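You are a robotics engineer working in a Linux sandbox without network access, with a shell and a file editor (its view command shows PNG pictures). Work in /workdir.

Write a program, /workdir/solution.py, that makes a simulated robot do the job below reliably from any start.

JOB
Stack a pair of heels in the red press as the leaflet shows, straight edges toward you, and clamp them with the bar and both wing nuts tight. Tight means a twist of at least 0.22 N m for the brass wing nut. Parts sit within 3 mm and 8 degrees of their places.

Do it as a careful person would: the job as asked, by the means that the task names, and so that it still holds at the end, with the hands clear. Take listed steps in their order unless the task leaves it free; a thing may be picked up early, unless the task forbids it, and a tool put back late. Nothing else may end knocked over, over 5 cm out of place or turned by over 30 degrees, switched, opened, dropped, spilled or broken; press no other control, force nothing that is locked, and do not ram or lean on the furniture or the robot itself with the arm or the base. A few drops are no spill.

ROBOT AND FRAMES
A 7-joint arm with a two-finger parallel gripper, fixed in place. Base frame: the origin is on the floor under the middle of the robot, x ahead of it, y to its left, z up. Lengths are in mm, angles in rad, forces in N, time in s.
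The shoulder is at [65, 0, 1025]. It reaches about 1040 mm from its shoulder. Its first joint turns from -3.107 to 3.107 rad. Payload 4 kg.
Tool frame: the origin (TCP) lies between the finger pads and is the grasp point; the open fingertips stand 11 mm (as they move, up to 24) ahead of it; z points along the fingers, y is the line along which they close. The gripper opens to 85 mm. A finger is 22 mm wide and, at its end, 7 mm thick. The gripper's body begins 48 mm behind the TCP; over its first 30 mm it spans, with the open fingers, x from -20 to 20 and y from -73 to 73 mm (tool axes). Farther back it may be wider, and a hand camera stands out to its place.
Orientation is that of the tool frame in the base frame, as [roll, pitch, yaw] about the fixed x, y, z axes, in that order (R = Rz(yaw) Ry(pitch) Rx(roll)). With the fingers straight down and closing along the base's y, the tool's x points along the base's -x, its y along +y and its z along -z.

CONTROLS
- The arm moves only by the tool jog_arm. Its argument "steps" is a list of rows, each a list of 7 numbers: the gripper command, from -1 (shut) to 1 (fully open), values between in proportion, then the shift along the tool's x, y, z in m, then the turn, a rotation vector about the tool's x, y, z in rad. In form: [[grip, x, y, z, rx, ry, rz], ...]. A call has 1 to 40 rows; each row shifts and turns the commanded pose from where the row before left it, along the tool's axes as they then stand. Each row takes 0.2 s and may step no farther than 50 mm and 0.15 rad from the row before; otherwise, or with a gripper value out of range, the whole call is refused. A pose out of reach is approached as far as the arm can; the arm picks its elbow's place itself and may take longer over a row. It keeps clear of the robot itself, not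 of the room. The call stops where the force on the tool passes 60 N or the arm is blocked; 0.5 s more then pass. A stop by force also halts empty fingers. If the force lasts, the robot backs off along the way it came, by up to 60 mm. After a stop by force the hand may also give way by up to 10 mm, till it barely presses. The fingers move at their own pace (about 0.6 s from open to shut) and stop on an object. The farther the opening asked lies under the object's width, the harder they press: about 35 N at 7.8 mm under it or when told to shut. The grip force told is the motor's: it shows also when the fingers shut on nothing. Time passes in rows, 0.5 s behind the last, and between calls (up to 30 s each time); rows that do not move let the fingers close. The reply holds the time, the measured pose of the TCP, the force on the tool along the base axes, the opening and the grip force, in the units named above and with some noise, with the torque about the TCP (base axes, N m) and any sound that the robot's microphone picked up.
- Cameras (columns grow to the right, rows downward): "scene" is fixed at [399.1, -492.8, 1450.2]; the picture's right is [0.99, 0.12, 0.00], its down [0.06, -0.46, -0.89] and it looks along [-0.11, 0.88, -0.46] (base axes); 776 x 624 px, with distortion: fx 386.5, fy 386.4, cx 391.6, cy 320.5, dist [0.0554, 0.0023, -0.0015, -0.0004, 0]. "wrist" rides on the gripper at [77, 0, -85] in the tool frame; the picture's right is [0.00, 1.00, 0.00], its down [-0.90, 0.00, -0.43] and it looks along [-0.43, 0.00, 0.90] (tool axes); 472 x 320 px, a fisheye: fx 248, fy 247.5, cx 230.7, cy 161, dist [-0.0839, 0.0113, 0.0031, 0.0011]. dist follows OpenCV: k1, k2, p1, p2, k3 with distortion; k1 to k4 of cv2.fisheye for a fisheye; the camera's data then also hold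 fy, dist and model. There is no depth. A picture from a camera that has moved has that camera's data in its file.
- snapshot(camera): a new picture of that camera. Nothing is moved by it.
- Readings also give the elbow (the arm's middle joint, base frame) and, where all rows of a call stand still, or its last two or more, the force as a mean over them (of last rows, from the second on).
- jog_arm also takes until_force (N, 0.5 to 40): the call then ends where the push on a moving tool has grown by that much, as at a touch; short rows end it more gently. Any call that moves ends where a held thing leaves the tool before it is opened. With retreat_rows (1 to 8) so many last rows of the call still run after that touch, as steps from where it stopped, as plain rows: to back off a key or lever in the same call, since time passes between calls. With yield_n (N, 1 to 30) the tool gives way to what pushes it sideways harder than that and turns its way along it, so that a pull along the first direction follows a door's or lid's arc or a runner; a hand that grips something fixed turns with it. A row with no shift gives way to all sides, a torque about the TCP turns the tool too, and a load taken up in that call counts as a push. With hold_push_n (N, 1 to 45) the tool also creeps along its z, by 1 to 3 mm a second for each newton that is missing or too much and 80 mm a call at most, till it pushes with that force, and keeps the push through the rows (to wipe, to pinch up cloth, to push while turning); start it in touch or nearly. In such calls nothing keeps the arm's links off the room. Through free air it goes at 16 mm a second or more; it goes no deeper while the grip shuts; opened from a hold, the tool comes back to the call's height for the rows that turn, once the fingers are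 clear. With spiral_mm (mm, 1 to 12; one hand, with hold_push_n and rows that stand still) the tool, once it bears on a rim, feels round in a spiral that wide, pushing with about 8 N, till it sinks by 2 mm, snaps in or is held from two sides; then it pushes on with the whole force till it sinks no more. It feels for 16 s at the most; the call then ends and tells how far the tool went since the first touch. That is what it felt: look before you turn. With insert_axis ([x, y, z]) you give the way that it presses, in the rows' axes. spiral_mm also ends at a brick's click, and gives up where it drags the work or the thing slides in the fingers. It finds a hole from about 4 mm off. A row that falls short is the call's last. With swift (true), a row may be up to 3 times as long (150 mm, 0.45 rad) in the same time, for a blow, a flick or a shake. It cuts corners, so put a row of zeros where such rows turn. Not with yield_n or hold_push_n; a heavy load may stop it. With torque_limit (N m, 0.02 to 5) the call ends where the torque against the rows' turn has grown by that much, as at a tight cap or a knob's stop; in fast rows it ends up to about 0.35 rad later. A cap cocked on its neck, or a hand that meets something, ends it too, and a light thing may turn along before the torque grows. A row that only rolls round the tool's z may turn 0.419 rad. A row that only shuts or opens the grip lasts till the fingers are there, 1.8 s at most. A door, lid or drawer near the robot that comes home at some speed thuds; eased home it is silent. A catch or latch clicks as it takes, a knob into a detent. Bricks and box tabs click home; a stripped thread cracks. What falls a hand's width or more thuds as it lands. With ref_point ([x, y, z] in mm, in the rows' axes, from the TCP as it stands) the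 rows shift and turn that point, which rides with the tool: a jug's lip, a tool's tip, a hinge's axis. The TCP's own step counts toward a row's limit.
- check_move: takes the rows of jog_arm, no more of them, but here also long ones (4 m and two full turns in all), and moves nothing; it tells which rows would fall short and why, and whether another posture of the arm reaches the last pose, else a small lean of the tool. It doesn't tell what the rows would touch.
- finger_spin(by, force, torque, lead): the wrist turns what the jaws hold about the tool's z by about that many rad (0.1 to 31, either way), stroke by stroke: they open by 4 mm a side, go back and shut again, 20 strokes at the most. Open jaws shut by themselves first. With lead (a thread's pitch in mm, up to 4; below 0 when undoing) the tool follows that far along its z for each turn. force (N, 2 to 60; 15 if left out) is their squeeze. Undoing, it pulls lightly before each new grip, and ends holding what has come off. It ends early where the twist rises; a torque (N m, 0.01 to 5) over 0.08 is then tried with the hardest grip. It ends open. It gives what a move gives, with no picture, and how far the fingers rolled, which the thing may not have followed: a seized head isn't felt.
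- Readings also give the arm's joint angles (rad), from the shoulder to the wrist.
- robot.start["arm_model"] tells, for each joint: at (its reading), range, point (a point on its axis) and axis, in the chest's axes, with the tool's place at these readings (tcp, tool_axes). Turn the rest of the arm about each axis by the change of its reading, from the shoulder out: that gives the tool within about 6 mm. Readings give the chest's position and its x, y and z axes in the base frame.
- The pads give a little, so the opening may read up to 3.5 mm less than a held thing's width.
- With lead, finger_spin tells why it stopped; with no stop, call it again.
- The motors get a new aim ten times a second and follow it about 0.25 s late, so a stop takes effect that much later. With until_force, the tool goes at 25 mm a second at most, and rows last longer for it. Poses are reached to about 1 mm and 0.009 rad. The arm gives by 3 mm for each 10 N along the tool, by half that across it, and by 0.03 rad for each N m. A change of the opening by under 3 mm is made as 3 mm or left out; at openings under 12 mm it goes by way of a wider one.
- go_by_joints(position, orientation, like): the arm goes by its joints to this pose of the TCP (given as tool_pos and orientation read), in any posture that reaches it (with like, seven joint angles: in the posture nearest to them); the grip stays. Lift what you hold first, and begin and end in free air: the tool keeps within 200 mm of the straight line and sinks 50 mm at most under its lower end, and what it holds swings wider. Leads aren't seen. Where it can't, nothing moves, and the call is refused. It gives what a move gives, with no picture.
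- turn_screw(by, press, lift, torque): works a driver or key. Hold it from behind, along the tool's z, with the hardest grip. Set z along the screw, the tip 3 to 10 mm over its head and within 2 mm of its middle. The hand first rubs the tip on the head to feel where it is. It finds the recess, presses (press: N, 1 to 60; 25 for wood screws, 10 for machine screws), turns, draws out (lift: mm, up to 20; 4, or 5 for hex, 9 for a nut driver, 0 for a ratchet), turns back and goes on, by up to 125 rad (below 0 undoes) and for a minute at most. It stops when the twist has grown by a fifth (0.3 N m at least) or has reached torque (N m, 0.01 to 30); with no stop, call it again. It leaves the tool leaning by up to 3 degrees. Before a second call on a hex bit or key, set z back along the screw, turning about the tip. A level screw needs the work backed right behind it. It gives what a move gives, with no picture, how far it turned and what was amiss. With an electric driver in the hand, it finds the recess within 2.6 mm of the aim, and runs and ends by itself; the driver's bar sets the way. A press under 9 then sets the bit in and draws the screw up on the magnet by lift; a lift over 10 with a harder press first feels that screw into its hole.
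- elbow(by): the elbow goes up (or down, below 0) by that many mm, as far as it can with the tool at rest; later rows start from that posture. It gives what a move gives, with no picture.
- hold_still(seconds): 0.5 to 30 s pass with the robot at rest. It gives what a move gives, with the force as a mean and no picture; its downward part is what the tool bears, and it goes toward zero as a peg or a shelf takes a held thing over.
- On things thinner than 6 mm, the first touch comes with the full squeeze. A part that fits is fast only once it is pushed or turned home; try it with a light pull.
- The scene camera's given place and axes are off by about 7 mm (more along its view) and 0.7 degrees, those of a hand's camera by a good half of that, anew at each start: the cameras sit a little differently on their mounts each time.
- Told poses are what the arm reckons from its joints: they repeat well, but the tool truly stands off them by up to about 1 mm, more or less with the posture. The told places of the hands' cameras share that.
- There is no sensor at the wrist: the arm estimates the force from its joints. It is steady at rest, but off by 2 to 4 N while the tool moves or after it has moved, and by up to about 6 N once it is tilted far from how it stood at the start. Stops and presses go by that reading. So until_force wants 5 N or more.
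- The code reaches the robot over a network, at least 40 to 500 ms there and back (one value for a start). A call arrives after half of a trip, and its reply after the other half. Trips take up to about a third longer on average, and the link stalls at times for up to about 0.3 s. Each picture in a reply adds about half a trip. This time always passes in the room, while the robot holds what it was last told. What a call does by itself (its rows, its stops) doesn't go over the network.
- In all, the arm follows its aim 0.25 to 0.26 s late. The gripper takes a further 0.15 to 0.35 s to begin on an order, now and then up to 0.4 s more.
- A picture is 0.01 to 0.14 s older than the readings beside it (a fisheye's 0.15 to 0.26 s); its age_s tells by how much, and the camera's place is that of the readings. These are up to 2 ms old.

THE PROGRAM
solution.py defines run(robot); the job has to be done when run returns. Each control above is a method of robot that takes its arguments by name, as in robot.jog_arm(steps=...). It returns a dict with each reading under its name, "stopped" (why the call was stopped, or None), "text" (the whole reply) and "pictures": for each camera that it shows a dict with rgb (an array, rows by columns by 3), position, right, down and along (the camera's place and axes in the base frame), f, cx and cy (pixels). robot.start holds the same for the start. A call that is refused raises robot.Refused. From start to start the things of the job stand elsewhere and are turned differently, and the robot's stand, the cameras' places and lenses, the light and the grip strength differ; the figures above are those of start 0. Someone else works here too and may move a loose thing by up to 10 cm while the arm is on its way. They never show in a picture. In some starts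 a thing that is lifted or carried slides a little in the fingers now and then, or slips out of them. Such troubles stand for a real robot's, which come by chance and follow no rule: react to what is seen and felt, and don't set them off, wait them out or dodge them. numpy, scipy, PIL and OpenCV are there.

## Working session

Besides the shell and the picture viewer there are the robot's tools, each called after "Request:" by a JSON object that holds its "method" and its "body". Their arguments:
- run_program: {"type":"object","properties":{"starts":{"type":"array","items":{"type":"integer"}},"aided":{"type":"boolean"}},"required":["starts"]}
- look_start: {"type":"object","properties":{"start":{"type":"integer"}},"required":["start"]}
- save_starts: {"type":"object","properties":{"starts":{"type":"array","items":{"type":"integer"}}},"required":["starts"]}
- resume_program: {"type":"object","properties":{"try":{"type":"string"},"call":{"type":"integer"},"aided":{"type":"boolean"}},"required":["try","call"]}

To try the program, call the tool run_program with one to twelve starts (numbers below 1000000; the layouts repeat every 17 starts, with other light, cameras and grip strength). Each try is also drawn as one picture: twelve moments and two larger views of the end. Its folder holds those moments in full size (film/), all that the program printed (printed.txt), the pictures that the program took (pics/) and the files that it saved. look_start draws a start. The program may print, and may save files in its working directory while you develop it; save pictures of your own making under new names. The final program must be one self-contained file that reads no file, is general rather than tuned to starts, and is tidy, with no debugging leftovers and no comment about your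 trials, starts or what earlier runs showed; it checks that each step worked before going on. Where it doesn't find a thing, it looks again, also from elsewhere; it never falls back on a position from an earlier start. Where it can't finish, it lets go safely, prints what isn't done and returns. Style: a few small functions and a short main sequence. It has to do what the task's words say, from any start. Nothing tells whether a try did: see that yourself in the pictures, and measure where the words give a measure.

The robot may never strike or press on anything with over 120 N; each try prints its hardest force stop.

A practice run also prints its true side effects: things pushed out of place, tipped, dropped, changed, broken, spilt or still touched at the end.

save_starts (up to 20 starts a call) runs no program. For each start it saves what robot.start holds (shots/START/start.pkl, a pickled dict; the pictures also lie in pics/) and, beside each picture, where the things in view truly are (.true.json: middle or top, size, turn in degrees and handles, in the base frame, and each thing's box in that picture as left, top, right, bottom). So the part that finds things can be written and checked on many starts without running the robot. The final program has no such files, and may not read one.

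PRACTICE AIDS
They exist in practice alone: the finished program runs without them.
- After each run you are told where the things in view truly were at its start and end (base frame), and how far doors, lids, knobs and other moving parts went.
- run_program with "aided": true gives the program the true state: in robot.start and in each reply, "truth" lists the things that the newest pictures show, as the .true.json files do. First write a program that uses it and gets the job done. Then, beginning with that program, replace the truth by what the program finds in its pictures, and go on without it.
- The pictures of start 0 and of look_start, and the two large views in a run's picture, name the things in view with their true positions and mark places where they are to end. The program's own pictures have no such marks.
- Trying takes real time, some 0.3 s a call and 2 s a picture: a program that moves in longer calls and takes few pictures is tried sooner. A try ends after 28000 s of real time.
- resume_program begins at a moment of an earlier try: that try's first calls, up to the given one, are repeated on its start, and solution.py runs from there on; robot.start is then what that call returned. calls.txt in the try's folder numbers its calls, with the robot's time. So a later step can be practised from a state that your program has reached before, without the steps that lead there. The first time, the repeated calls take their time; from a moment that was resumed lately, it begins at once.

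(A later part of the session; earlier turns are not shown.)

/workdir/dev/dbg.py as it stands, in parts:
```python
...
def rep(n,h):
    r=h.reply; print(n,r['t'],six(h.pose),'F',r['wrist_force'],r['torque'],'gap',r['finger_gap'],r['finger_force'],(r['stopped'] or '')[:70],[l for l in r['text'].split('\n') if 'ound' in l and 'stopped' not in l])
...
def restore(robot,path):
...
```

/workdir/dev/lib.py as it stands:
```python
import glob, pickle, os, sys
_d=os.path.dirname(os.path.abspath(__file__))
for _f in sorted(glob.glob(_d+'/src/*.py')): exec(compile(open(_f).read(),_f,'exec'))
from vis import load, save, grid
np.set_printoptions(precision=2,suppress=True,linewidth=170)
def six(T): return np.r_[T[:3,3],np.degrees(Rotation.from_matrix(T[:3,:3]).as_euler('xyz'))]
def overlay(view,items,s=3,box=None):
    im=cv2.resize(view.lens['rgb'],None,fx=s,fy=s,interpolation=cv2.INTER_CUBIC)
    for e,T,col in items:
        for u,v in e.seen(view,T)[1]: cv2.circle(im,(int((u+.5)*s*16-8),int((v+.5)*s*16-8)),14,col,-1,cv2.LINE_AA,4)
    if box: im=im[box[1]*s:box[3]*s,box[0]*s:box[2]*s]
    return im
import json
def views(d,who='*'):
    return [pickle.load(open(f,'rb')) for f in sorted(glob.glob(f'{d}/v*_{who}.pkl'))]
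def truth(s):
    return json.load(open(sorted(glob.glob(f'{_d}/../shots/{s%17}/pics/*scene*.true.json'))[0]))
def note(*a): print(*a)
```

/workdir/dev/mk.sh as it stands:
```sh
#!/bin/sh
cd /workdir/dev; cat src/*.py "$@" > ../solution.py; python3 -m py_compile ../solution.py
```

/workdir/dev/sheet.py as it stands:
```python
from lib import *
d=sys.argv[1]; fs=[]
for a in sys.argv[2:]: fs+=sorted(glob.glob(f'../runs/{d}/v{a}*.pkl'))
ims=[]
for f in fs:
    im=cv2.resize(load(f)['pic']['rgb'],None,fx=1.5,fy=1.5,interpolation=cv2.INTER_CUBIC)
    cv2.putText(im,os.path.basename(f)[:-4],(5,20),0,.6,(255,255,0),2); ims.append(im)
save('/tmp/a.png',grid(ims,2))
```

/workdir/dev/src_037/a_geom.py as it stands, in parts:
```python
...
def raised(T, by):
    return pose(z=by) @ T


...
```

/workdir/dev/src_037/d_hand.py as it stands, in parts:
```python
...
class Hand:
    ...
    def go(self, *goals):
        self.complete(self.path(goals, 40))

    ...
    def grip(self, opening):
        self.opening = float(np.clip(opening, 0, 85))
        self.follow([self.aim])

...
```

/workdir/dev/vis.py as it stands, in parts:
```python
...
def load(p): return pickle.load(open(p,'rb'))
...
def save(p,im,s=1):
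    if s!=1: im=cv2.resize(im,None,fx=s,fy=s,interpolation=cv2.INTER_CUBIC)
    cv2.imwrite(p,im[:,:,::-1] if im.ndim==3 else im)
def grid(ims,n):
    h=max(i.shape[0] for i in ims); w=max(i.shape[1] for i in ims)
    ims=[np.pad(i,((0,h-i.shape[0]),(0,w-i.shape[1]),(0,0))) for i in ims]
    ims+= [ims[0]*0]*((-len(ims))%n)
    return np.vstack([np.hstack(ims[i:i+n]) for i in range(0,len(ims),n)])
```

View /tmp/a.png

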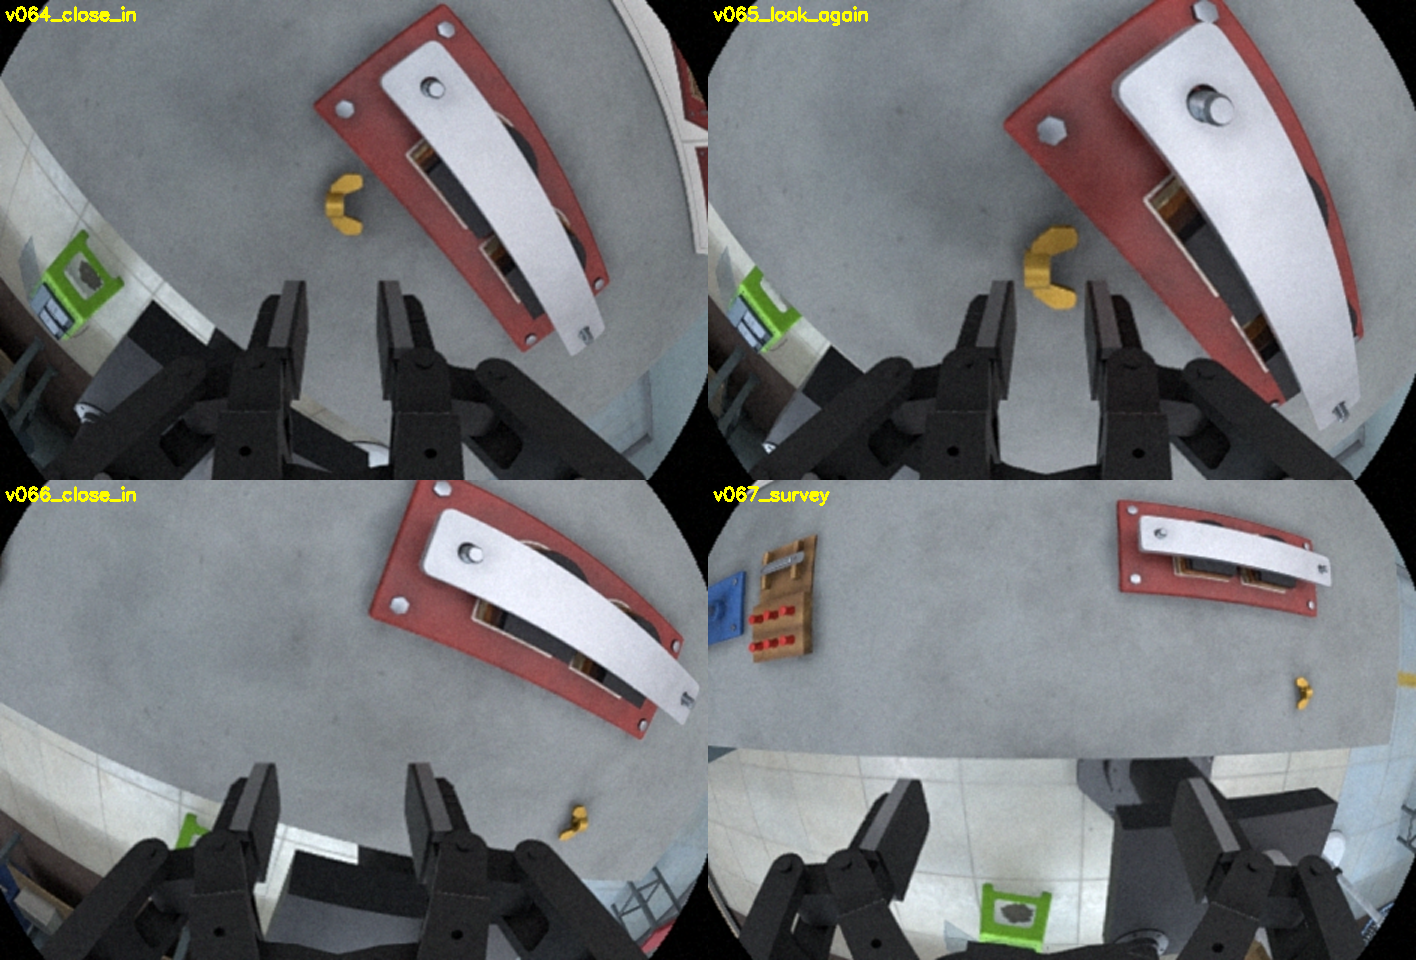

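```bash
cd /workdir/dev; cat > e27.py <<'E'

def run(robot):
    hand,bench=restore(robot,'037_start8/state_step9')
    hand.aim=hand.pose; hand.opening=0
    def snap(n):
        for c in ('wrist','scene'):
            cv2.imwrite(f's_{n}_{c}.png',robot.snapshot(camera=c)['pictures'][c]['rgb'][...,::-1])
    snap(0)
    hand.grip(hand.gap+12); rep('open',hand); snap(1)
    hand.go(raised(hand.aim,45)); rep('up',hand); snap(2)
    hand.opening=45
    hand.go(raised(hand.aim,58)); rep('up',hand); snap(3)
E
./mk.sh dbg.py e27.py
```

```text
(no output)
```

Request:
{"method": "resume_program", "body": {"try": "037_start8", "call": 320}}

```text
start 8: the program ran to its end; ended at 546 s after 11 calls; force stops 0; side effects: none; picture: runs/038_start8/film.png
truly, at the start (base frame, mm): cream heel lift middle [571.0, 147.0, 744.0], turned -26.0 degrees; cream heel lift middle [411.0, -111.0, 744.0], turned -177.0 degrees; orange heel lift middle [310.0, -70.0, 744.0], turned 32.0 degrees; orange heel lift middle [576.0, 265.0, 744.0], turned 96.0 degrees; brown heel lift middle [369.0, 82.0, 744.0], turned -62.0 degrees; brown heel lift middle [443.0, -198.0, 744.0], turned -160.0 degrees; black top piece middle [523.0, -106.0, 744.0], turned -112.0 degrees; black top piece middle [442.0, 326.0, 744.0], turned 88.0 degrees; press bar middle [287.0, 267.0, 746.0], turned -90.0 degrees; brass wing nut middle [325.0, -1.0, 748.0], turned -169.0 degrees; brass wing nut middle [392.0, 174.0, 748.0], turned 48.0 degrees; red lasting pin middle [393.0, 598.0, 764.0], turned -90.0 degrees; red lasting pin middle [428.0, 598.0, 764.0], turned -90.0 degrees; red lasting pin middle [393.0, 630.0, 764.0], turned -90.0 degrees; red lasting pin middle [428.0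, 630.0, 764.0], turned -90.0 degrees; red lasting pin middle [393.0, 662.0, 764.0], turned -90.0 degrees
truly, at the end (base frame, mm): cream heel lift middle [470.0, 144.0, 756.0], turned -90.0 degrees; cream heel lift middle [471.0, 66.0, 756.0], turned -90.0 degrees; orange heel lift middle [470.0, 65.0, 764.0], turned -89.0 degrees; orange heel lift middle [469.0, 144.0, 764.0], turned -90.0 degrees; brown heel lift middle [470.0, 144.0, 772.0], turned -90.0 degrees; brown heel lift middle [469.0, 65.0, 772.0], turned -90.0 degrees; black top piece middle [469.0, 144.0, 780.0], turned -90.0 degrees; black top piece middle [469.0, 65.0, 780.0], turned -90.0 degrees; press bar middle [468.0, 106.0, 790.0], turned -90.0 degrees; brass wing nut middle [325.0, -1.0, 748.0], turned -169.0 degrees; brass wing nut middle [327.0, 219.0, 747.0], turned 87.0 degrees; heel leaflet middle [742.0, 105.0, 873.0], turned -90.0 degrees; red lasting pin middle [428.0, 598.0, 764.0], turned -90.0 degrees; pin block middle [448.0, 630.0, 750.0], turned -90.0 degrees; steel shank middle [493.0, 630.0, 762.0], turned -90.0 degrees
open 542.1 [368.5  223.4  766.8  179.91   0.   108.52] F [0.3, -1.1, 1.0] [0.22, 0.1, 0.05] gap 30.8 0.0  []
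up 543.6 [368.   223.9  812.   179.79   0.   108.52] F [0.2, -1.3, -0.1] [0.12, 0.16, 0.14] gap 30.8 0.0  []
up 545.6 [367.8  223.5  870.3  179.91   0.   108.52] F [0.1, 0.4, 0.1] [-0.06, 0.0, -0.03] gap 44.8 0.1  []
```

```bash
cd /workdir/dev; python3 -c "
from lib import *
ims=[cv2.resize(cv2.imread(f'../runs/038_start8/s_{i}_wrist.png')[...,::-1],None,fx=1.5,fy=1.5,interpolation=cv2.INTER_CUBIC) for i in range(4)]
save('/tmp/a.png',grid(ims,2))"
```

```text
(no output)
```

View /tmp/a.png

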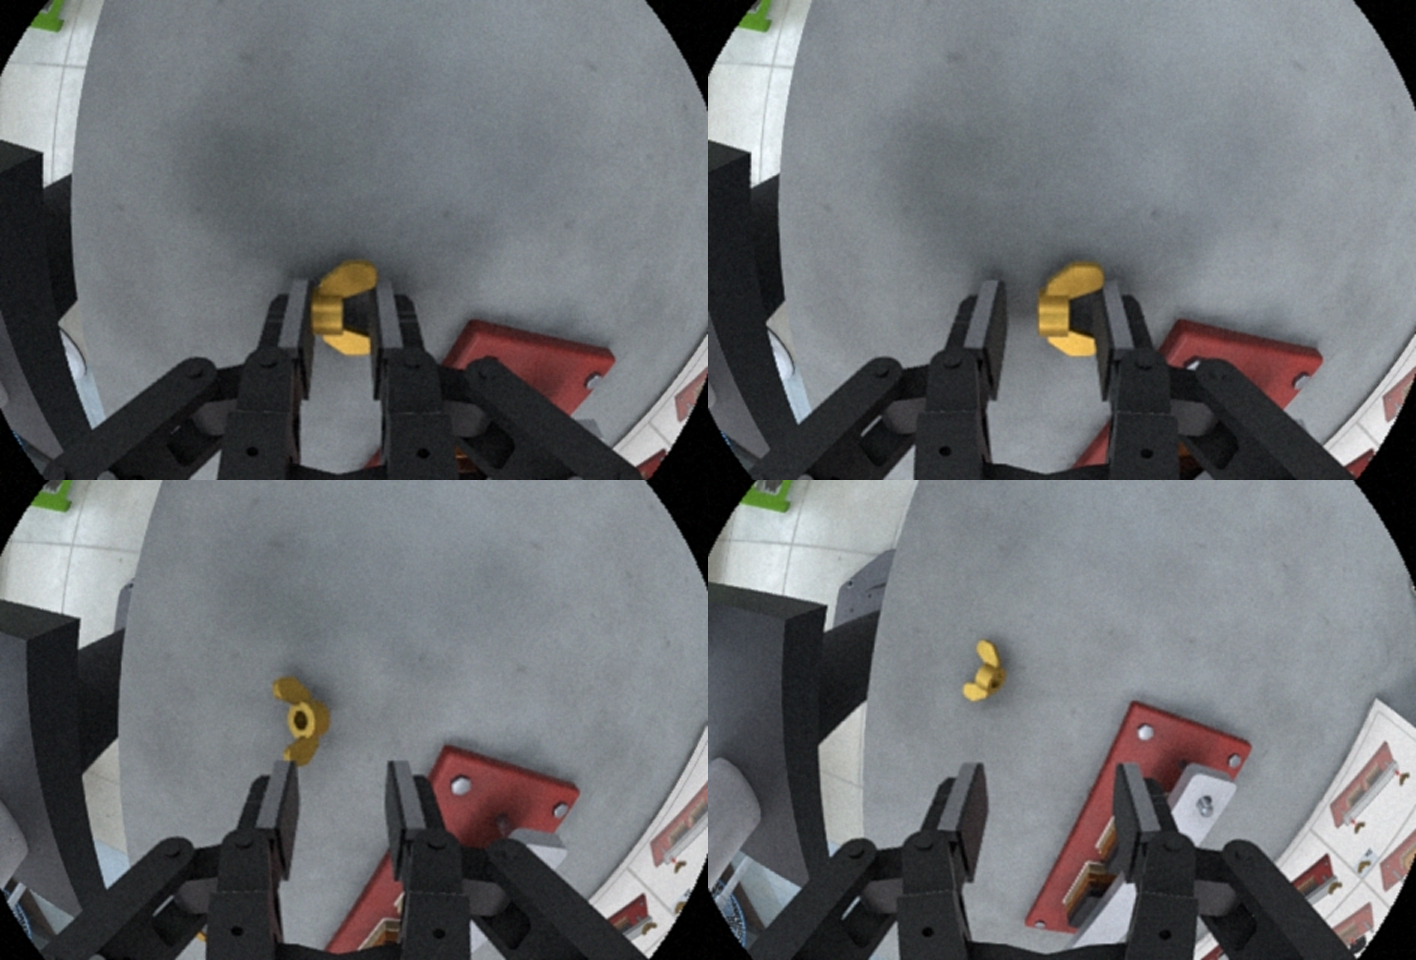

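```bash
cd /workdir/runs; grep -h "^stand" 03[17]_*/notes.txt 03[17]_*/printed.txt | cut -c1-90 | sort | uniq; sed -n '/KEEP step9/,$p' 037_start9/notes.txt | cut -c1-150 | head -110
```

```text
stand [   0. -135.] 3.14 [-0.05  1.07  2.63 21.25 -2.   97.6 ] 1594.3
stand [   0. -135.] 3.14 [-0.18 -0.24  2.1  21.09  2.26 81.87] 496.7
stand [   0. -135.] 3.14 [-0.36 -0.5   4.72 21.21 -2.41 86.77] 1556.3
stand [  -0. -135.] 3.14 [ 0.52 -0.5   2.   20.76  2.64 81.73] 1123.6
stand [  -0. -135.] 3.14 [ 1.   -0.23  2.45 21.03  2.55 81.77] 499.1
stand [  -0. -135.] 3.14 [-0.06 -0.94  1.52 20.97 -3.79 96.77] 907.1
stand [ -90. -135.] 3.14 [-0.06 -0.69  2.6  21.58  2.94 88.56] 565.6
stand [ -90. -135.] 3.14 [-0.18 -1.67  2.95 21.38 -0.75 89.97] 729.1
stand [ -90. -135.] 3.14 [-0.62  0.3   2.13 21.34 -0.36 96.3 ] 1249.6
stand [ 150. -135.] 0 [  0.14   0.4    3.36  21.01  -0.37 -90.7 ] 493.0
stand [ 150. -135.] 0 [  0.42   0.37   2.8   21.33  -0.56 -89.72] 701.8
stand [ 180. -135.] 0 [  0.22  -0.47   1.71  21.4   -1.56 -82.55] 504.8
stand [ 180. -135.] 0 [  0.22  -0.85   2.69  21.02   2.05 -97.34] 791.0
stand [ 180. -135.] 0 [  0.86   0.23   1.26  21.08   2.78 -96.63] 796.2
stand [ 180. -135.] 0 [ -0.23   0.19   3.27  20.55   3.73 -98.82] 839.5
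stand [-150. -135.] 3.14 [ 0.18 -0.1   1.61 21.24 -1.4  90.59] 807.8
stand [-150. -135.] 3.14 [ 1.04 -0.12  2.15 20.9  -2.43 91.22] 567.6
stand [-150. -135.] 3.14 [-0.37  0.48  3.85 21.49  1.55 89.3 ] 533.3
stand [-150. -135.] 3.14 [-0.42  1.52  2.59 21.2  -2.13 97.95] 845.1
stand [-180. -100.] 3.14 [ 0.51 -0.33  2.9  21.2   0.92 89.24] 606.6
stand [180.   5.] 0 [  0.82  -0.08   3.69  21.11   0.58 -89.46] 609.3
stand [180.   5.] 0 [ -0.67  -1.28   2.36  21.01   2.2  -98.24] 881.5
stand [180.  40.] 0 [  0.24   0.46   1.86  20.96  -2.56 -81.52] 745.5
stand [180. -30.] 0 [  0.15  -0.93   1.94  21.2    1.94 -96.32] 836.2
stand [180. -30.] 0 [ -0.08  -0.44   2.92  21.42   2.05 -97.86] 574.1
stand [180. -65.] 0 [  0.47   0.9    1.85  21.39   3.95 -97.74] 748.0
stand [180. -65.] 0 [  0.72  -0.34   2.64  21.24   2.49 -97.69] 878.0
stand [180. -65.] 0 [  0.72  -0.55   3.56  20.51   3.08 -98.17] 1210.4
stand [180. -65.] 0 [  1.39  -1.85   4.04  21.64  -9.2  -84.94] 1204.4
stand [180. -65.] 0 [ -0.47  -0.71   3.86  21.54  -2.85 -89.29] 494.8
KEEP step9 279 441.4
shift nut yaw 1.57 w 38 lean 0.3 [ 6.26 70.98] [  -0. -100.] -0.0
near nut 0.99 [ 0.27  0.18  0.23  0.02 -1.33  4.25]
near nut 0.9 [-0.5   0.27  0.06 -0.06  2.2  -8.17]
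took nut level -1.08 gap 37.9 38 at [  2.  62.   9.  90.   5. 151.] 462.6
near nut 0.87 [-0.23  0.02 -0.22  0.24  0.31  0.74]
near nut 0.74 [ 0.01  0.14 -0.22 -0.07 -0.97  1.4 ]
took nut level 0.19 gap 37.9 38 at [  -8. -108.    7.   90.   20.  146.] 485.7
stand [   0. -135.] 3.14 [-0.18 -0.24  2.1  21.09  2.26 81.87] 496.7
near nut 0.92 [ 0.19 -0.39 -0.02  0.    0.   -0.71]
took nut level -0.39 gap 16.8 17.0 at [  -2. -135.   -0.    0.    0.   84.] 517.4
 load 0.77 0.76 [-1.34  0.01 -0.25] [-2.51 -0.07 -1.75  0.83  0.48 -0.02]
 line_up off [-0.76 -0.45 21.02  0.87 -0.14  0.24] lag [-0.1  -0.66]
 load 0.76 0.76 [-1.39  0.13 -0.27] [-2.62  0.1  -1.81  0.75  0.95  0.04]
 line_up off [-0.27  0.18 13.75  0.09  0.06  0.12] lag [-0.28 -0.39]
touch [-0.41  0.18  7.15  0.09  0.06  0.12] [0.86, 0.965, -0.553, 1.161, 0.499, 1.134, 0.941]
wound [   0.94    0.72    6.45   -0.02   -0.05 -114.7 ] [-4.3, -0.1, 8.9] None
pulled 0.0 [-3.1, 0.9, -0.8] stopped in row 12: the force on the tool changed b
KEEP step10 338 540.5
nut -1 0.88 [-95.81   0.08  50.49   0.     0.    66.26] 547.1
 turned 0.0 41.4 0.03/17 0.07/17 -0.01/17 0.02/17 -0.08/17 -0.11/17 0.00/17 0.14/17 -0.09/17 0.07/17 -0.09/17 0.09/17
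nut -1 0.87 [-95.94   0.14  43.61   0.     0.    69.45] 669.9
KEEP step11 405 669.9
shift nut yaw 3.14 w 20 lean 1.0 [-147.24   10.99] [-210.  -65.] 2.62
near nut 0.96 [0.03 0.16 0.29 1.18 0.06 4.54]
took nut level -1.06 gap 10.1 20 at [-154.   17.    9.   90.    2.   52.] 691.1
KEEP trouble418 418 701.0
nut 1 0.08 [ 95.97   0.12  45.66   0.     0.   106.87] 757.9
nudge nut [-154.23   12.42    8.49   90.31   -1.43   53.39] [-145.91  -27.7    26.44  180.      0.     -0.04] [-145.87   27.3    26.44]
shift nut yaw 4.71 w 38 lean 0.3 [-148.99   43.32] [-180.  -30.] 0.52
near nut 0.89 [ 0.07  0.31 -0.42  4.29  1.12  5.58]
near nut 0.81 [-0.06 -0.18  0.5   0.68 -0.26  0.03]
took nut level -0.98 gap 25.2 38 at [-157.   49.    8.   90.  -23.   54.] 814.2
KEEP trouble471 471 815.8
nut 1 0.08 [ 95.97  -0.03  46.16   0.     0.   111.96] 856.1
shift nut yaw 4.71 w 38 lean 0.3 [-149.33   42.25] [-180.  -65.] 1.05
not workable nut [-155.78   47.15   12.09  119.75   -0.63   50.36]
shift nut yaw 4.71 w 38 lean 0.55 [-149.06   41.65] [-180.  -65.] 1.05
near nut 0.47 [  1.12  -4.87  -0.62 -28.02 -10.25 -13.98]
near nut 0.4 [-1.16 -0.02 -0.39  0.72  3.74 27.5 ]
backing off
shift nut yaw 4.71 w 38 lean 0.3 [-149.96   43.12] [-180.  -65.] 1.05
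not workable nut [-156.06   47.17   12.    118.87   -1.52   50.75]
shift nut yaw 4.71 w 38 lean 0.55 [-149.2    41.73] [-180.  -65.] 1.05
near nut 0.44 [  0.1   -4.04   0.21 -28.07  -6.38 -15.59]
near nut 0.39 [-0.31  0.22  0.34 -0.62  1.09 -2.02]
backing off
shift nut yaw 4.71 w 38 lean 0.3 [-149.27   42.11] [-180.  -30.] 0.52
not workable nut [-155.65   47.36   12.05  119.1     0.06   50.39]
shift nut yaw 4.71 w 38 lean 0.55 [-148.92   41.79] [-180.  -65.] 1.05
near nut 0.48 [  0.78  -4.84  -0.56 -28.89 -10.75 -14.36]
near nut 0.42 [-0.84  0.07 -0.07  0.72  3.56 27.98]
backing off
shift nut yaw 1.57 w 38 lean -0.3 [-150.25   42.89] [-180.  -30.] 0.52
near nut 0.34 [ -0.98  -4.38   2.64 -28.73  -4.88 -22.77]
shift nut yaw 4.71 w 38 lean 0.55 [-147.91   40.97] [-180.  -65.] 1.05
near nut 0.45 [  1.08  -4.83  -0.52 -28.24  -9.55 -12.96]
near nut 0.39 [-0.98  0.02 -0.29  0.63  3.38 26.69]
backing off
shift nut yaw 4.71 w 38 lean 0.3 [-149.88   43.  ] [-180.  -65.] 1.05
not workable nut [-155.75   47.02   12.03  119.13   -1.24   50.24]
shift nut yaw 4.71 w 38 lean 0.55 [-148.97   41.51] [-180.  -65.] 1.05
near nut 0.48 [  0.62  -4.15   0.2  -28.45   5.71  15.13]
near nut 0.42 [ 0.47  0.08  0.26 -0.79 -1.35  2.3 ]
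took nut level -1.15 gap 25.9 38 at [-157.   49.    9.   91.  -21.   47.] 991.1
KEEP trouble576 576 992.4
nut 1 0.1 [95.95 -0.04 51.5   0.    0.   89.38] 1032.5
near nut 0.51 [ -1.34  -1.54   1.13 -17.98   2.26 -18.06]
near nut 0.42 [ 1.28  0.22  0.64 -1.76 -6.89 15.42]
backing off
near nut 0.49 [ -1.82  -1.48   1.15 -19.08   2.14 -18.29]
near nut 0.38 [ 1.25  0.22  0.78 -1.97 -6.49 14.5 ]
backing off
near nut 0.5 [  1.02  -1.66   0.9  -16.25  -1.91  18.88]
near nut 0.38 [ -0.97   0.17   1.03  -1.47   5.   -12.05]
backing off
shift nut yaw 4.71 w 38 lean 0 [-143.94   46.84] [-180.  -65.] 1.05
near nut 0.32 [  0.8   -3.96   0.9  -28.3   -9.41 -14.84]
near nut 0.5 [ -1.69  -1.58   0.56 -16.37   3.43 -16.35]
near nut 0.39 [ 1.63  0.37  1.12 -2.1  -7.73 16.55]
backing off
near nut 0.46 [  0.52  -2.71   2.08 -26.82  -0.3   -8.35]
near nut 0.37 [-0.55  0.09  0.11 -0.31 -3.81  7.79]
backing off
near nut 0.5 [ -1.84  -1.81   0.86 -18.28   3.17 -15.98]
near nut 0.39 [ 1.25  0.29  0.77 -2.41 -7.96 17.43]
backing off
shift nut yaw 1.57 w 38 lean 0 [-120.44 -169.07] [-120. -170.] 1.05
not there nut
shift nut yaw 4.71 w 38 lean 0.3 [-143.93   46.49] [-180.  -65.] 0.52
near nut 0.38 [ -0.25  -3.72   0.73 -29.71  -0.55  -0.23]
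near nut 0.51 [  1.03  -1.81   0.65 -16.57  -2.54  16.54]
near nut 0.35 [ -1.     0.18   1.02  -1.55   4.81 -12.59]
backing off
KEEP trouble704 704 1194.2
nut 1 0.11 [ 95.96   0.25  49.78   0.     0.   103.59] 1238.5
near nut 0.5 [ -1.66  -1.79   0.99 -18.17   2.66 -14.21]
near nut 0.43 [ 1.54  0.38  0.75 -1.88 -8.34 17.31]
backing off
near nut 0.46 [  0.7   -2.2    1.04 -19.71  -1.58  10.95]
near nut 0.4 [ -1.42   0.33   0.72  -1.28   7.4  -16.47]
backing off
shift nut yaw 4.71 w 38 lean 0 [-144.01   46.61] [-180.  -65.] 1.05
near nut 0.34 [  0.01  -3.49   1.18 -29.69   0.55   0.87]
near nut 0.51 [ -1.69  -1.58   0.85 -16.77   3.21 -16.38]
near nut 0.39 [ 1.62  0.38  0.81 -2.17 -7.92 17.22]
backing off
near nut 0.47 [ -1.53  -1.58   0.78 -17.14   2.74 -17.53]
near nut 0.41 [ 1.21  0.23  0.8  -1.98 -7.58 16.14]
backing off
```

```bash
cd /workdir/runs; sed -n '/KEEP step11/,$p' 037_start11/notes.txt | cut -c1-150 | head -70; sed -n '/KEEP step9/,$p' 037_start4/notes.txt | cut -c1-150 | head -30;  sed -n '/KEEP step9/,$p' 037_start15/notes.txt | cut -c1-150 | grep -v "load\|line_up" | head -50
```

```text
KEEP step11 533 925.6
nut 1 0.05 [95.98 -0.03 50.06  0.    0.   88.79] 934.2
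shift nut yaw 4.71 w 38 lean 0 [ -90.55 -120.41] [ -90. -135.] -0.52
near nut 0.33 [ -0.04  -3.29   1.45 -29.38   0.01  -0.28]
near nut 0.46 [ -1.57  -1.86   0.66 -16.89   3.62 -14.96]
near nut 0.3 [ 0.9   0.22  0.57 -2.47 -6.16 18.13]
backing off
shift nut yaw 4.71 w 38 lean 0 [ -90.62 -120.8 ] [ -90. -135.] -1.05
near nut 0.34 [  0.31  -3.18   1.58 -28.92   0.85   0.56]
near nut 0.49 [  1.2   -1.62   1.21 -16.96  -2.07  16.35]
near nut 0.38 [ -1.94   0.38   0.64  -1.6    8.01 -16.69]
backing off
near nut 0.47 [  1.36  -2.13   0.68 -18.37  -2.89  11.13]
near nut 0.35 [ -1.23   0.31   1.82  -1.92   3.28 -15.61]
backing off
near nut 0.49 [  1.38  -2.61   1.12 -26.14  -0.26  16.34]
near nut 0.41 [ -2.33   0.45   0.76  -1.71   9.03 -17.18]
backing off
near nut 0.43 [  0.99  -3.64   1.45 -26.39  -0.61  11.48]
near nut 0.34 [ -1.66   0.41   0.83  -1.61   8.52 -17.82]
backing off
near nut 0.46 [  0.76  -2.02   0.56 -15.9   -3.16   9.16]
near nut 0.34 [ -1.31   0.33   0.82  -1.62   8.87 -18.08]
backing off
near nut 0.46 [ -1.36  -1.15   0.95 -14.44   3.29 -19.88]
near nut 0.37 [ 1.39  0.27  0.89 -2.11 -6.95 15.52]
backing off
shift nut yaw 4.71 w 38 lean 0 [ -92.49 -120.48] [ -90. -135.] -0.52
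near nut 0.31 [ -0.13  -3.25   1.61 -29.71   0.58   1.  ]
KEEP trouble648 648 1084.0
nut 1 0.06 [ 95.98  -0.02  50.52   0.     0.   106.55] 1120.2
near nut 0.46 [ -1.26  -1.72   0.92 -16.37   3.88 -15.67]
near nut 0.38 [  2.36   0.57   0.71  -2.3  -10.8   20.13]
backing off
shift nut yaw 4.71 w 38 lean 0 [ -91.92 -120.25] [ -90. -135.] -1.05
near nut 0.34 [  0.05  -3.21   1.56 -29.17   0.42  -0.2 ]
near nut 0.49 [  1.3   -1.53   0.79 -15.97  -2.56  17.08]
near nut 0.39 [ 0.6   0.01  0.92 -1.55 -7.53  8.3 ]
backing off
near nut 0.42 [  0.54  -3.1    1.43 -26.92  -0.09   7.12]
near nut 0.41 [ 1.27  0.19  0.51 -0.14 -6.37  6.52]
took nut level -1.25 gap 37.9 38 at [ -88. -112.    9.   91.   -9.  -27.] 1191.5
stand [180. -65.] 0 [  1.39  -1.85   4.04  21.64  -9.2  -84.94] 1204.4
not there nut
near nut 0.86 [ 0.43  0.2  -0.13  0.82 -2.71  5.89]
near nut 0.85 [-0.3  -0.41 -0.1  -0.92  1.91 -4.05]
took nut level -0.96 gap 37.9 38 at [176. -62.   8.  90. -18. -83.] 1233.3
stand [ -90. -135.] 3.14 [-0.62  0.3   2.13 21.34 -0.36 96.3 ] 1249.6
near nut 0.84 [-0.3   0.01 -0.02  0.    0.    0.29]
took nut level -0.9 gap 16.8 17.0 at [ -92. -135.   -0.    0.    0.   95.] 1271.3
 load 0.78 0.81 [-1.    0.32 -0.49] [-1.9   0.29 -1.6  -0.02  0.46  0.09]
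 line_up off [ 0.14  0.53 22.3   0.3  -0.07  0.17] lag [-0.8   0.19]
 load 0.77 0.93 [-0.85  0.39 -0.3 ] [-2.05  0.28 -1.77 -0.28  0.06  0.39]
 line_up off [-0.12  0.04 14.26  0.23 -0.57  0.4 ] lag [-0.45  0.19]
touch [-0.62  0.34  6.46  0.11 -0.57  0.4 ] [0.925, 0.735, 0.232, 1.529, -0.195, 0.899, -1.421]
wound [  0.33   0.66   5.87   0.12  -0.34 -67.09] [-0.9, -2.8, 10.2] None
pulled 0.0 [1.3, -1.4, -0.6] stopped in row 13: the force on the tool changed b
KEEP step12 767 1293.7
nut 1 0.84 [ 95.86   0.09  50.75   0.     0.   112.31] 1299.8
 turned 0.0 30.8 0.14/17 0.11/17 0.14/17 0.17/17 0.05/17 -0.06/17 0.12/17 0.03/17 0.20/16 0.15/16 0.11/16 -0.08/16
nut 1 0.83 [95.9   0.09 43.43  0.    0.   53.49] 1417.8
KEEP step13 834 1417.8
nut -1 0.87 [-95.86   0.    43.92   0.     0.    89.44] 1431.6
 turned 15.13 30.9 0.06/17 0.10/17 0.03/17 0.11/17 0.05/17 0.08/17 0.06/17 0.13/17 0.09/17 0.08/17 0.21/17 0.10/17 0.00/16 0.13/16 0.50/16 1.12/18
nut -1 0.87 [-95.88  -0.01  43.48   0.     0.    89.51] 1476.4
KEEP step14 883 1476.4
nut 1 0.85 [95.9   0.05 43.58  0.    0.   53.59] 1491.6
 turned 16.93 30.4 0.33/17 0.30/16 0.19/16 0.51/16 0.62/16 0.64/16 0.60/16 0.78/16 0.57/16 0.78/16 0.84/17 0.69/17 0.90/17 0.82/17 0.85/17 1.17/18
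nut 1 0.76 [ 95.9    0.07  43.26   0.     0.   156.11] 1524.8
KEEP step9 281 444.8
shift nut yaw 4.71 w 38 lean -0.3 [ 26.3  -61.96] [  90. -100.] -3.14
near nut 0.43 [ 0.01  0.16 -0.71 -0.07  2.13  4.25]
near nut 0.0 [-0.    0.27  0.    0.02 -0.    0.  ]
backing off
shift nut yaw 4.71 w 38 lean -0.3 [ 26.77 -61.39] [ 120. -100.] -3.14
near nut 0.46 [ 0.51  0.17 -0.51 -0.35 -1.68 -2.67]
near nut 0.0 [-0.    0.26 -0.   -0.02  0.    0.67]
backing off
shift nut yaw 4.71 w 38 lean -0.3 [ 26.84 -61.96] [ 120. -100.] -3.14
near nut 0.47 [ 0.43  0.19 -0.65 -0.1  -2.12 -2.75]
near nut 0.0 [-0.01  0.24  0.    0.03 -0.    2.05]
backing off
shift nut yaw 4.71 w 38 lean -0.3 [ 26.82 -61.81] [ 120. -100.] -3.14
near nut 0.46 [-1.2   0.03 -0.31 -0.24  4.48  5.83]
near nut 0.0 [ 0.01  0.3   0.    0.15  0.   -1.61]
backing off
shift nut yaw 4.71 w 38 lean -0.3 [ 26.61 -62.08] [  90. -100.] -3.14
near nut 0.51 [-0.99  0.01 -0.21 -0.24  4.63  7.02]
near nut 0.0 [ 0.01  0.29  0.    0.1   0.   -1.16]
backing off
shift nut yaw 4.71 w 38 lean -0.3 [ 26.84 -62.16] [  90. -100.] -3.14
near nut 0.53 [ 1.7   0.1  -0.1  -0.54 -4.26 -5.51]
near nut 0.0 [-0.01  0.24  0.    0.11 -0.    2.09]
backing off
shift nut yaw 4.71 w 38 lean -0.3 [ 27.07 -61.99] [ 120. -100.] -3.14
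near nut 0.48 [ 1.53  0.11 -0.3  -0.48 -5.26 -6.41]
near nut 0.0 [-0.01  0.22  0.    0.22 -0.01  3.1 ]
backing off
shift nut yaw 4.71 w 38 lean 0 [ 26.9  -61.96] [ 150. -100.] 2.09
KEEP step9 370 692.7
near nut 0.92 [ 0.15  0.19 -0.23 -0.03 -1.87  1.87]
near nut 0.78 [ 0.33  0.24  0.6   0.03 -0.35  0.1 ]
took nut level -0.16 gap 38.1 38 at [268. -44.   8.  90.  -0. 132.] 715.4
stand [ -90. -135.] 3.14 [-0.18 -1.67  2.95 21.38 -0.75 89.97] 729.1
near nut 0.89 [-0.2  -0.17 -0.03  0.    0.    0.97]
took nut level -0.71 gap 16.8 17.0 at [ -93. -136.   -0.    0.    0.   88.] 753.9
touch [-0.34 -0.25  6.72 -0.36  0.05  0.74] [0.874, 0.965, -0.52, 1.143, 0.464, 1.143, 0.979]
wound [   0.43    0.66    6.32   -0.43   -0.12 -113.68] [-2.0, -1.2, 9.1] None
pulled 0.0 [-0.8, 1.5, -0.2] stopped in row 11: the force on the tool changed b
KEEP step10 412 779.3
nut -1 0.84 [-95.78   0.02  50.17   0.     0.    66.43] 786.2
 turned 0.0 35.2 0.13/17 0.05/17 0.08/17 0.15/17 0.12/17 0.05/17 0.15/17 0.10/17 0.13/17 0.07/17 0.11/17 0.14/16
nut -1 0.75 [-95.88   0.05  43.66   0.     0.   163.63] 920.1
KEEP step11 479 920.1
shift nut yaw 1.57 w 38 lean -0.3 [-86.79 -64.66] [ -90. -100.] -0.0
near nut 0.44 [ 0.17 -0.31  0.37 -0.79 -1.03  3.45]
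near nut 0.12 [ 2.5   2.53 -1.37  0.35 -3.47 35.64]
backing off
shift nut yaw 1.57 w 38 lean -0.3 [-86.11 -64.77] [ -90. -100.] -0.0
not workable nut [ -84.83  -74.78    7.98   90.77   22.42 -173.26]
nudge nut [ -84.83  -74.78    7.98   90.77   22.42 -173.26] [-118.84  -64.44   26.2   180.      0.     90.  ] [-63.84 -64.44  26.2 ]
nudge nut [ -44.07  -73.15    8.5    90.74    5.23 -174.09] [-78.8  -62.8   26.28 180.     0.    90.  ] [-23.8  -62.8   26.28]
shift nut yaw 1.57 w 38 lean -0.3 [ -2.7  -66.52] [  -0. -100.] -0.0
not workable nut [ -5.3  -76.75   8.35  90.69  22.62 166.69]
nudge nut [ -5.3  -76.75   8.35  90.69  22.62 166.69] [-34.29 -66.63  26.2  180.     0.    90.  ] [ 20.71 -66.64  26.2 ]
nudge nut [ 37.13 -80.83   9.62  92.84  22.39 157.28] [ 50.71 -48.67  38.31 180.     0.   157.5 ] [ 29.66 -99.48  38.31]
near nut 0.85 [ 0.55 -0.73 -0.69 -0.69 -1.12  2.87]
near nut 0.8 [ 0.01  0.25  0.42  0.46 -0.49  0.95]
took nut level -0.41 gap 38.1 38 at [  23. -116.    8.   90.   20.  158.] 1111.5
stand [  -0. -135.] 3.14 [ 0.52 -0.5   2.   20.76  2.64 81.73] 1123.6
near nut 0.9 [-0.23  0.2  -0.03  0.    0.   -0.1 ]
took nut level -0.67 gap 16.8 17.0 at [  -3. -135.   -0.    0.    0.   80.] 1147.2
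touch [-0.61 -0.08  6.29 -0.23  0.23 -0.58] [0.932, 0.829, 0.279, 1.333, -0.244, 1.0, -1.412]
wound [ -0.31   0.45   5.79  -0.17   0.34 -68.59] [-4.9, -3.7, 8.5] None
pulled 0.0 [-3.6, -2.7, -1.9] stopped in row 10: the force on the tool changed b
KEEP step12 603 1170.7
nut 1 0.9 [ 95.81   0.02  50.36   0.     0.   113.48] 1177.3
 turned 0.0 34.6 0.18/17 0.15/17 0.16/17 0.16/17 0.15/17 0.18/17 0.14/17 0.11/17 0.12/17 0.20/17 0.24/17 0.06/17
nut 1 0.84 [ 95.94  -0.05  43.73   0.     0.   144.17] 1313.9
KEEP step13 670 1313.9
nut -1 0.71 [-95.86   0.04  43.97   0.     0.   163.8 ] 1323.2
 turned 13.57 34.1 0.09/17 0.19/17 0.19/17 0.21/17 0.21/17 0.28/17 0.07/17 0.22/17 0.27/17 -0.04/17 0.13/16 0.37/16 0.91/17 1.00/17 0.99/17 1.42/18
nut -1 0.9 [-95.84  -0.    43.12   0.     0.    75.28] 1391.3
KEEP step14 729 1391.3
nut 1 0.87 [ 95.83  -0.04  43.53   0.     0.   144.03] 1408.3
 turned 15.85 35.1 0.61/16 0.46/16 0.54/16 0.58/16 0.80/16 0.66/16 0.54/16 0.66/16 0.68/16 0.74/16 0.89/16 0.86/16 1.05/17 0.91/17 0.88/17 1.08/17
nut 1 0.82 [95.9  -0.06 43.23  0.    0.    3.05] 1459.8
```

```bash
cd /workdir/dev; ls ../runs/037_start4 | grep -E '^v0(4[5-9]|5[0-9]|6[0-5])' | tr '\n' ' '; python3 - <<'E'
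from lib import *
for f in sorted(glob.glob('../runs/037_start4/v*.pkl')):
    v=load(f)
    if 440<v['t']<480: print(f,v['t'])
E
```

```text
v045_close_in.pkl v046_look_again.pkl v047_line_up.pkl v048_line_up.pkl v049_line_up.pkl v050_close_in.pkl v051_look_again.pkl v052_line_up.pkl v053_line_up.pkl v054_close_in.pkl v055_look_again.pkl v056_line_up.pkl v057_line_up.pkl v058_line_up.pkl v059_line_up.pkl v060_line_up.pkl v061_close_in.pkl v062_look_again.pkl v063_look_again.pkl v064_close_in.pkl v065_look_again.pkl ../runs/037_start4/v061_close_in.pkl 456.0
../runs/037_start4/v062_look_again.pkl 460.4
../runs/037_start4/v063_look_again.pkl 465.5
../runs/037_start4/v064_close_in.pkl 470.6
../runs/037_start4/v065_look_again.pkl 475.2
```

```bash
cd /workdir/dev; python3 sheet.py 037_start4 061 062 063
```

```text
(no output)
```

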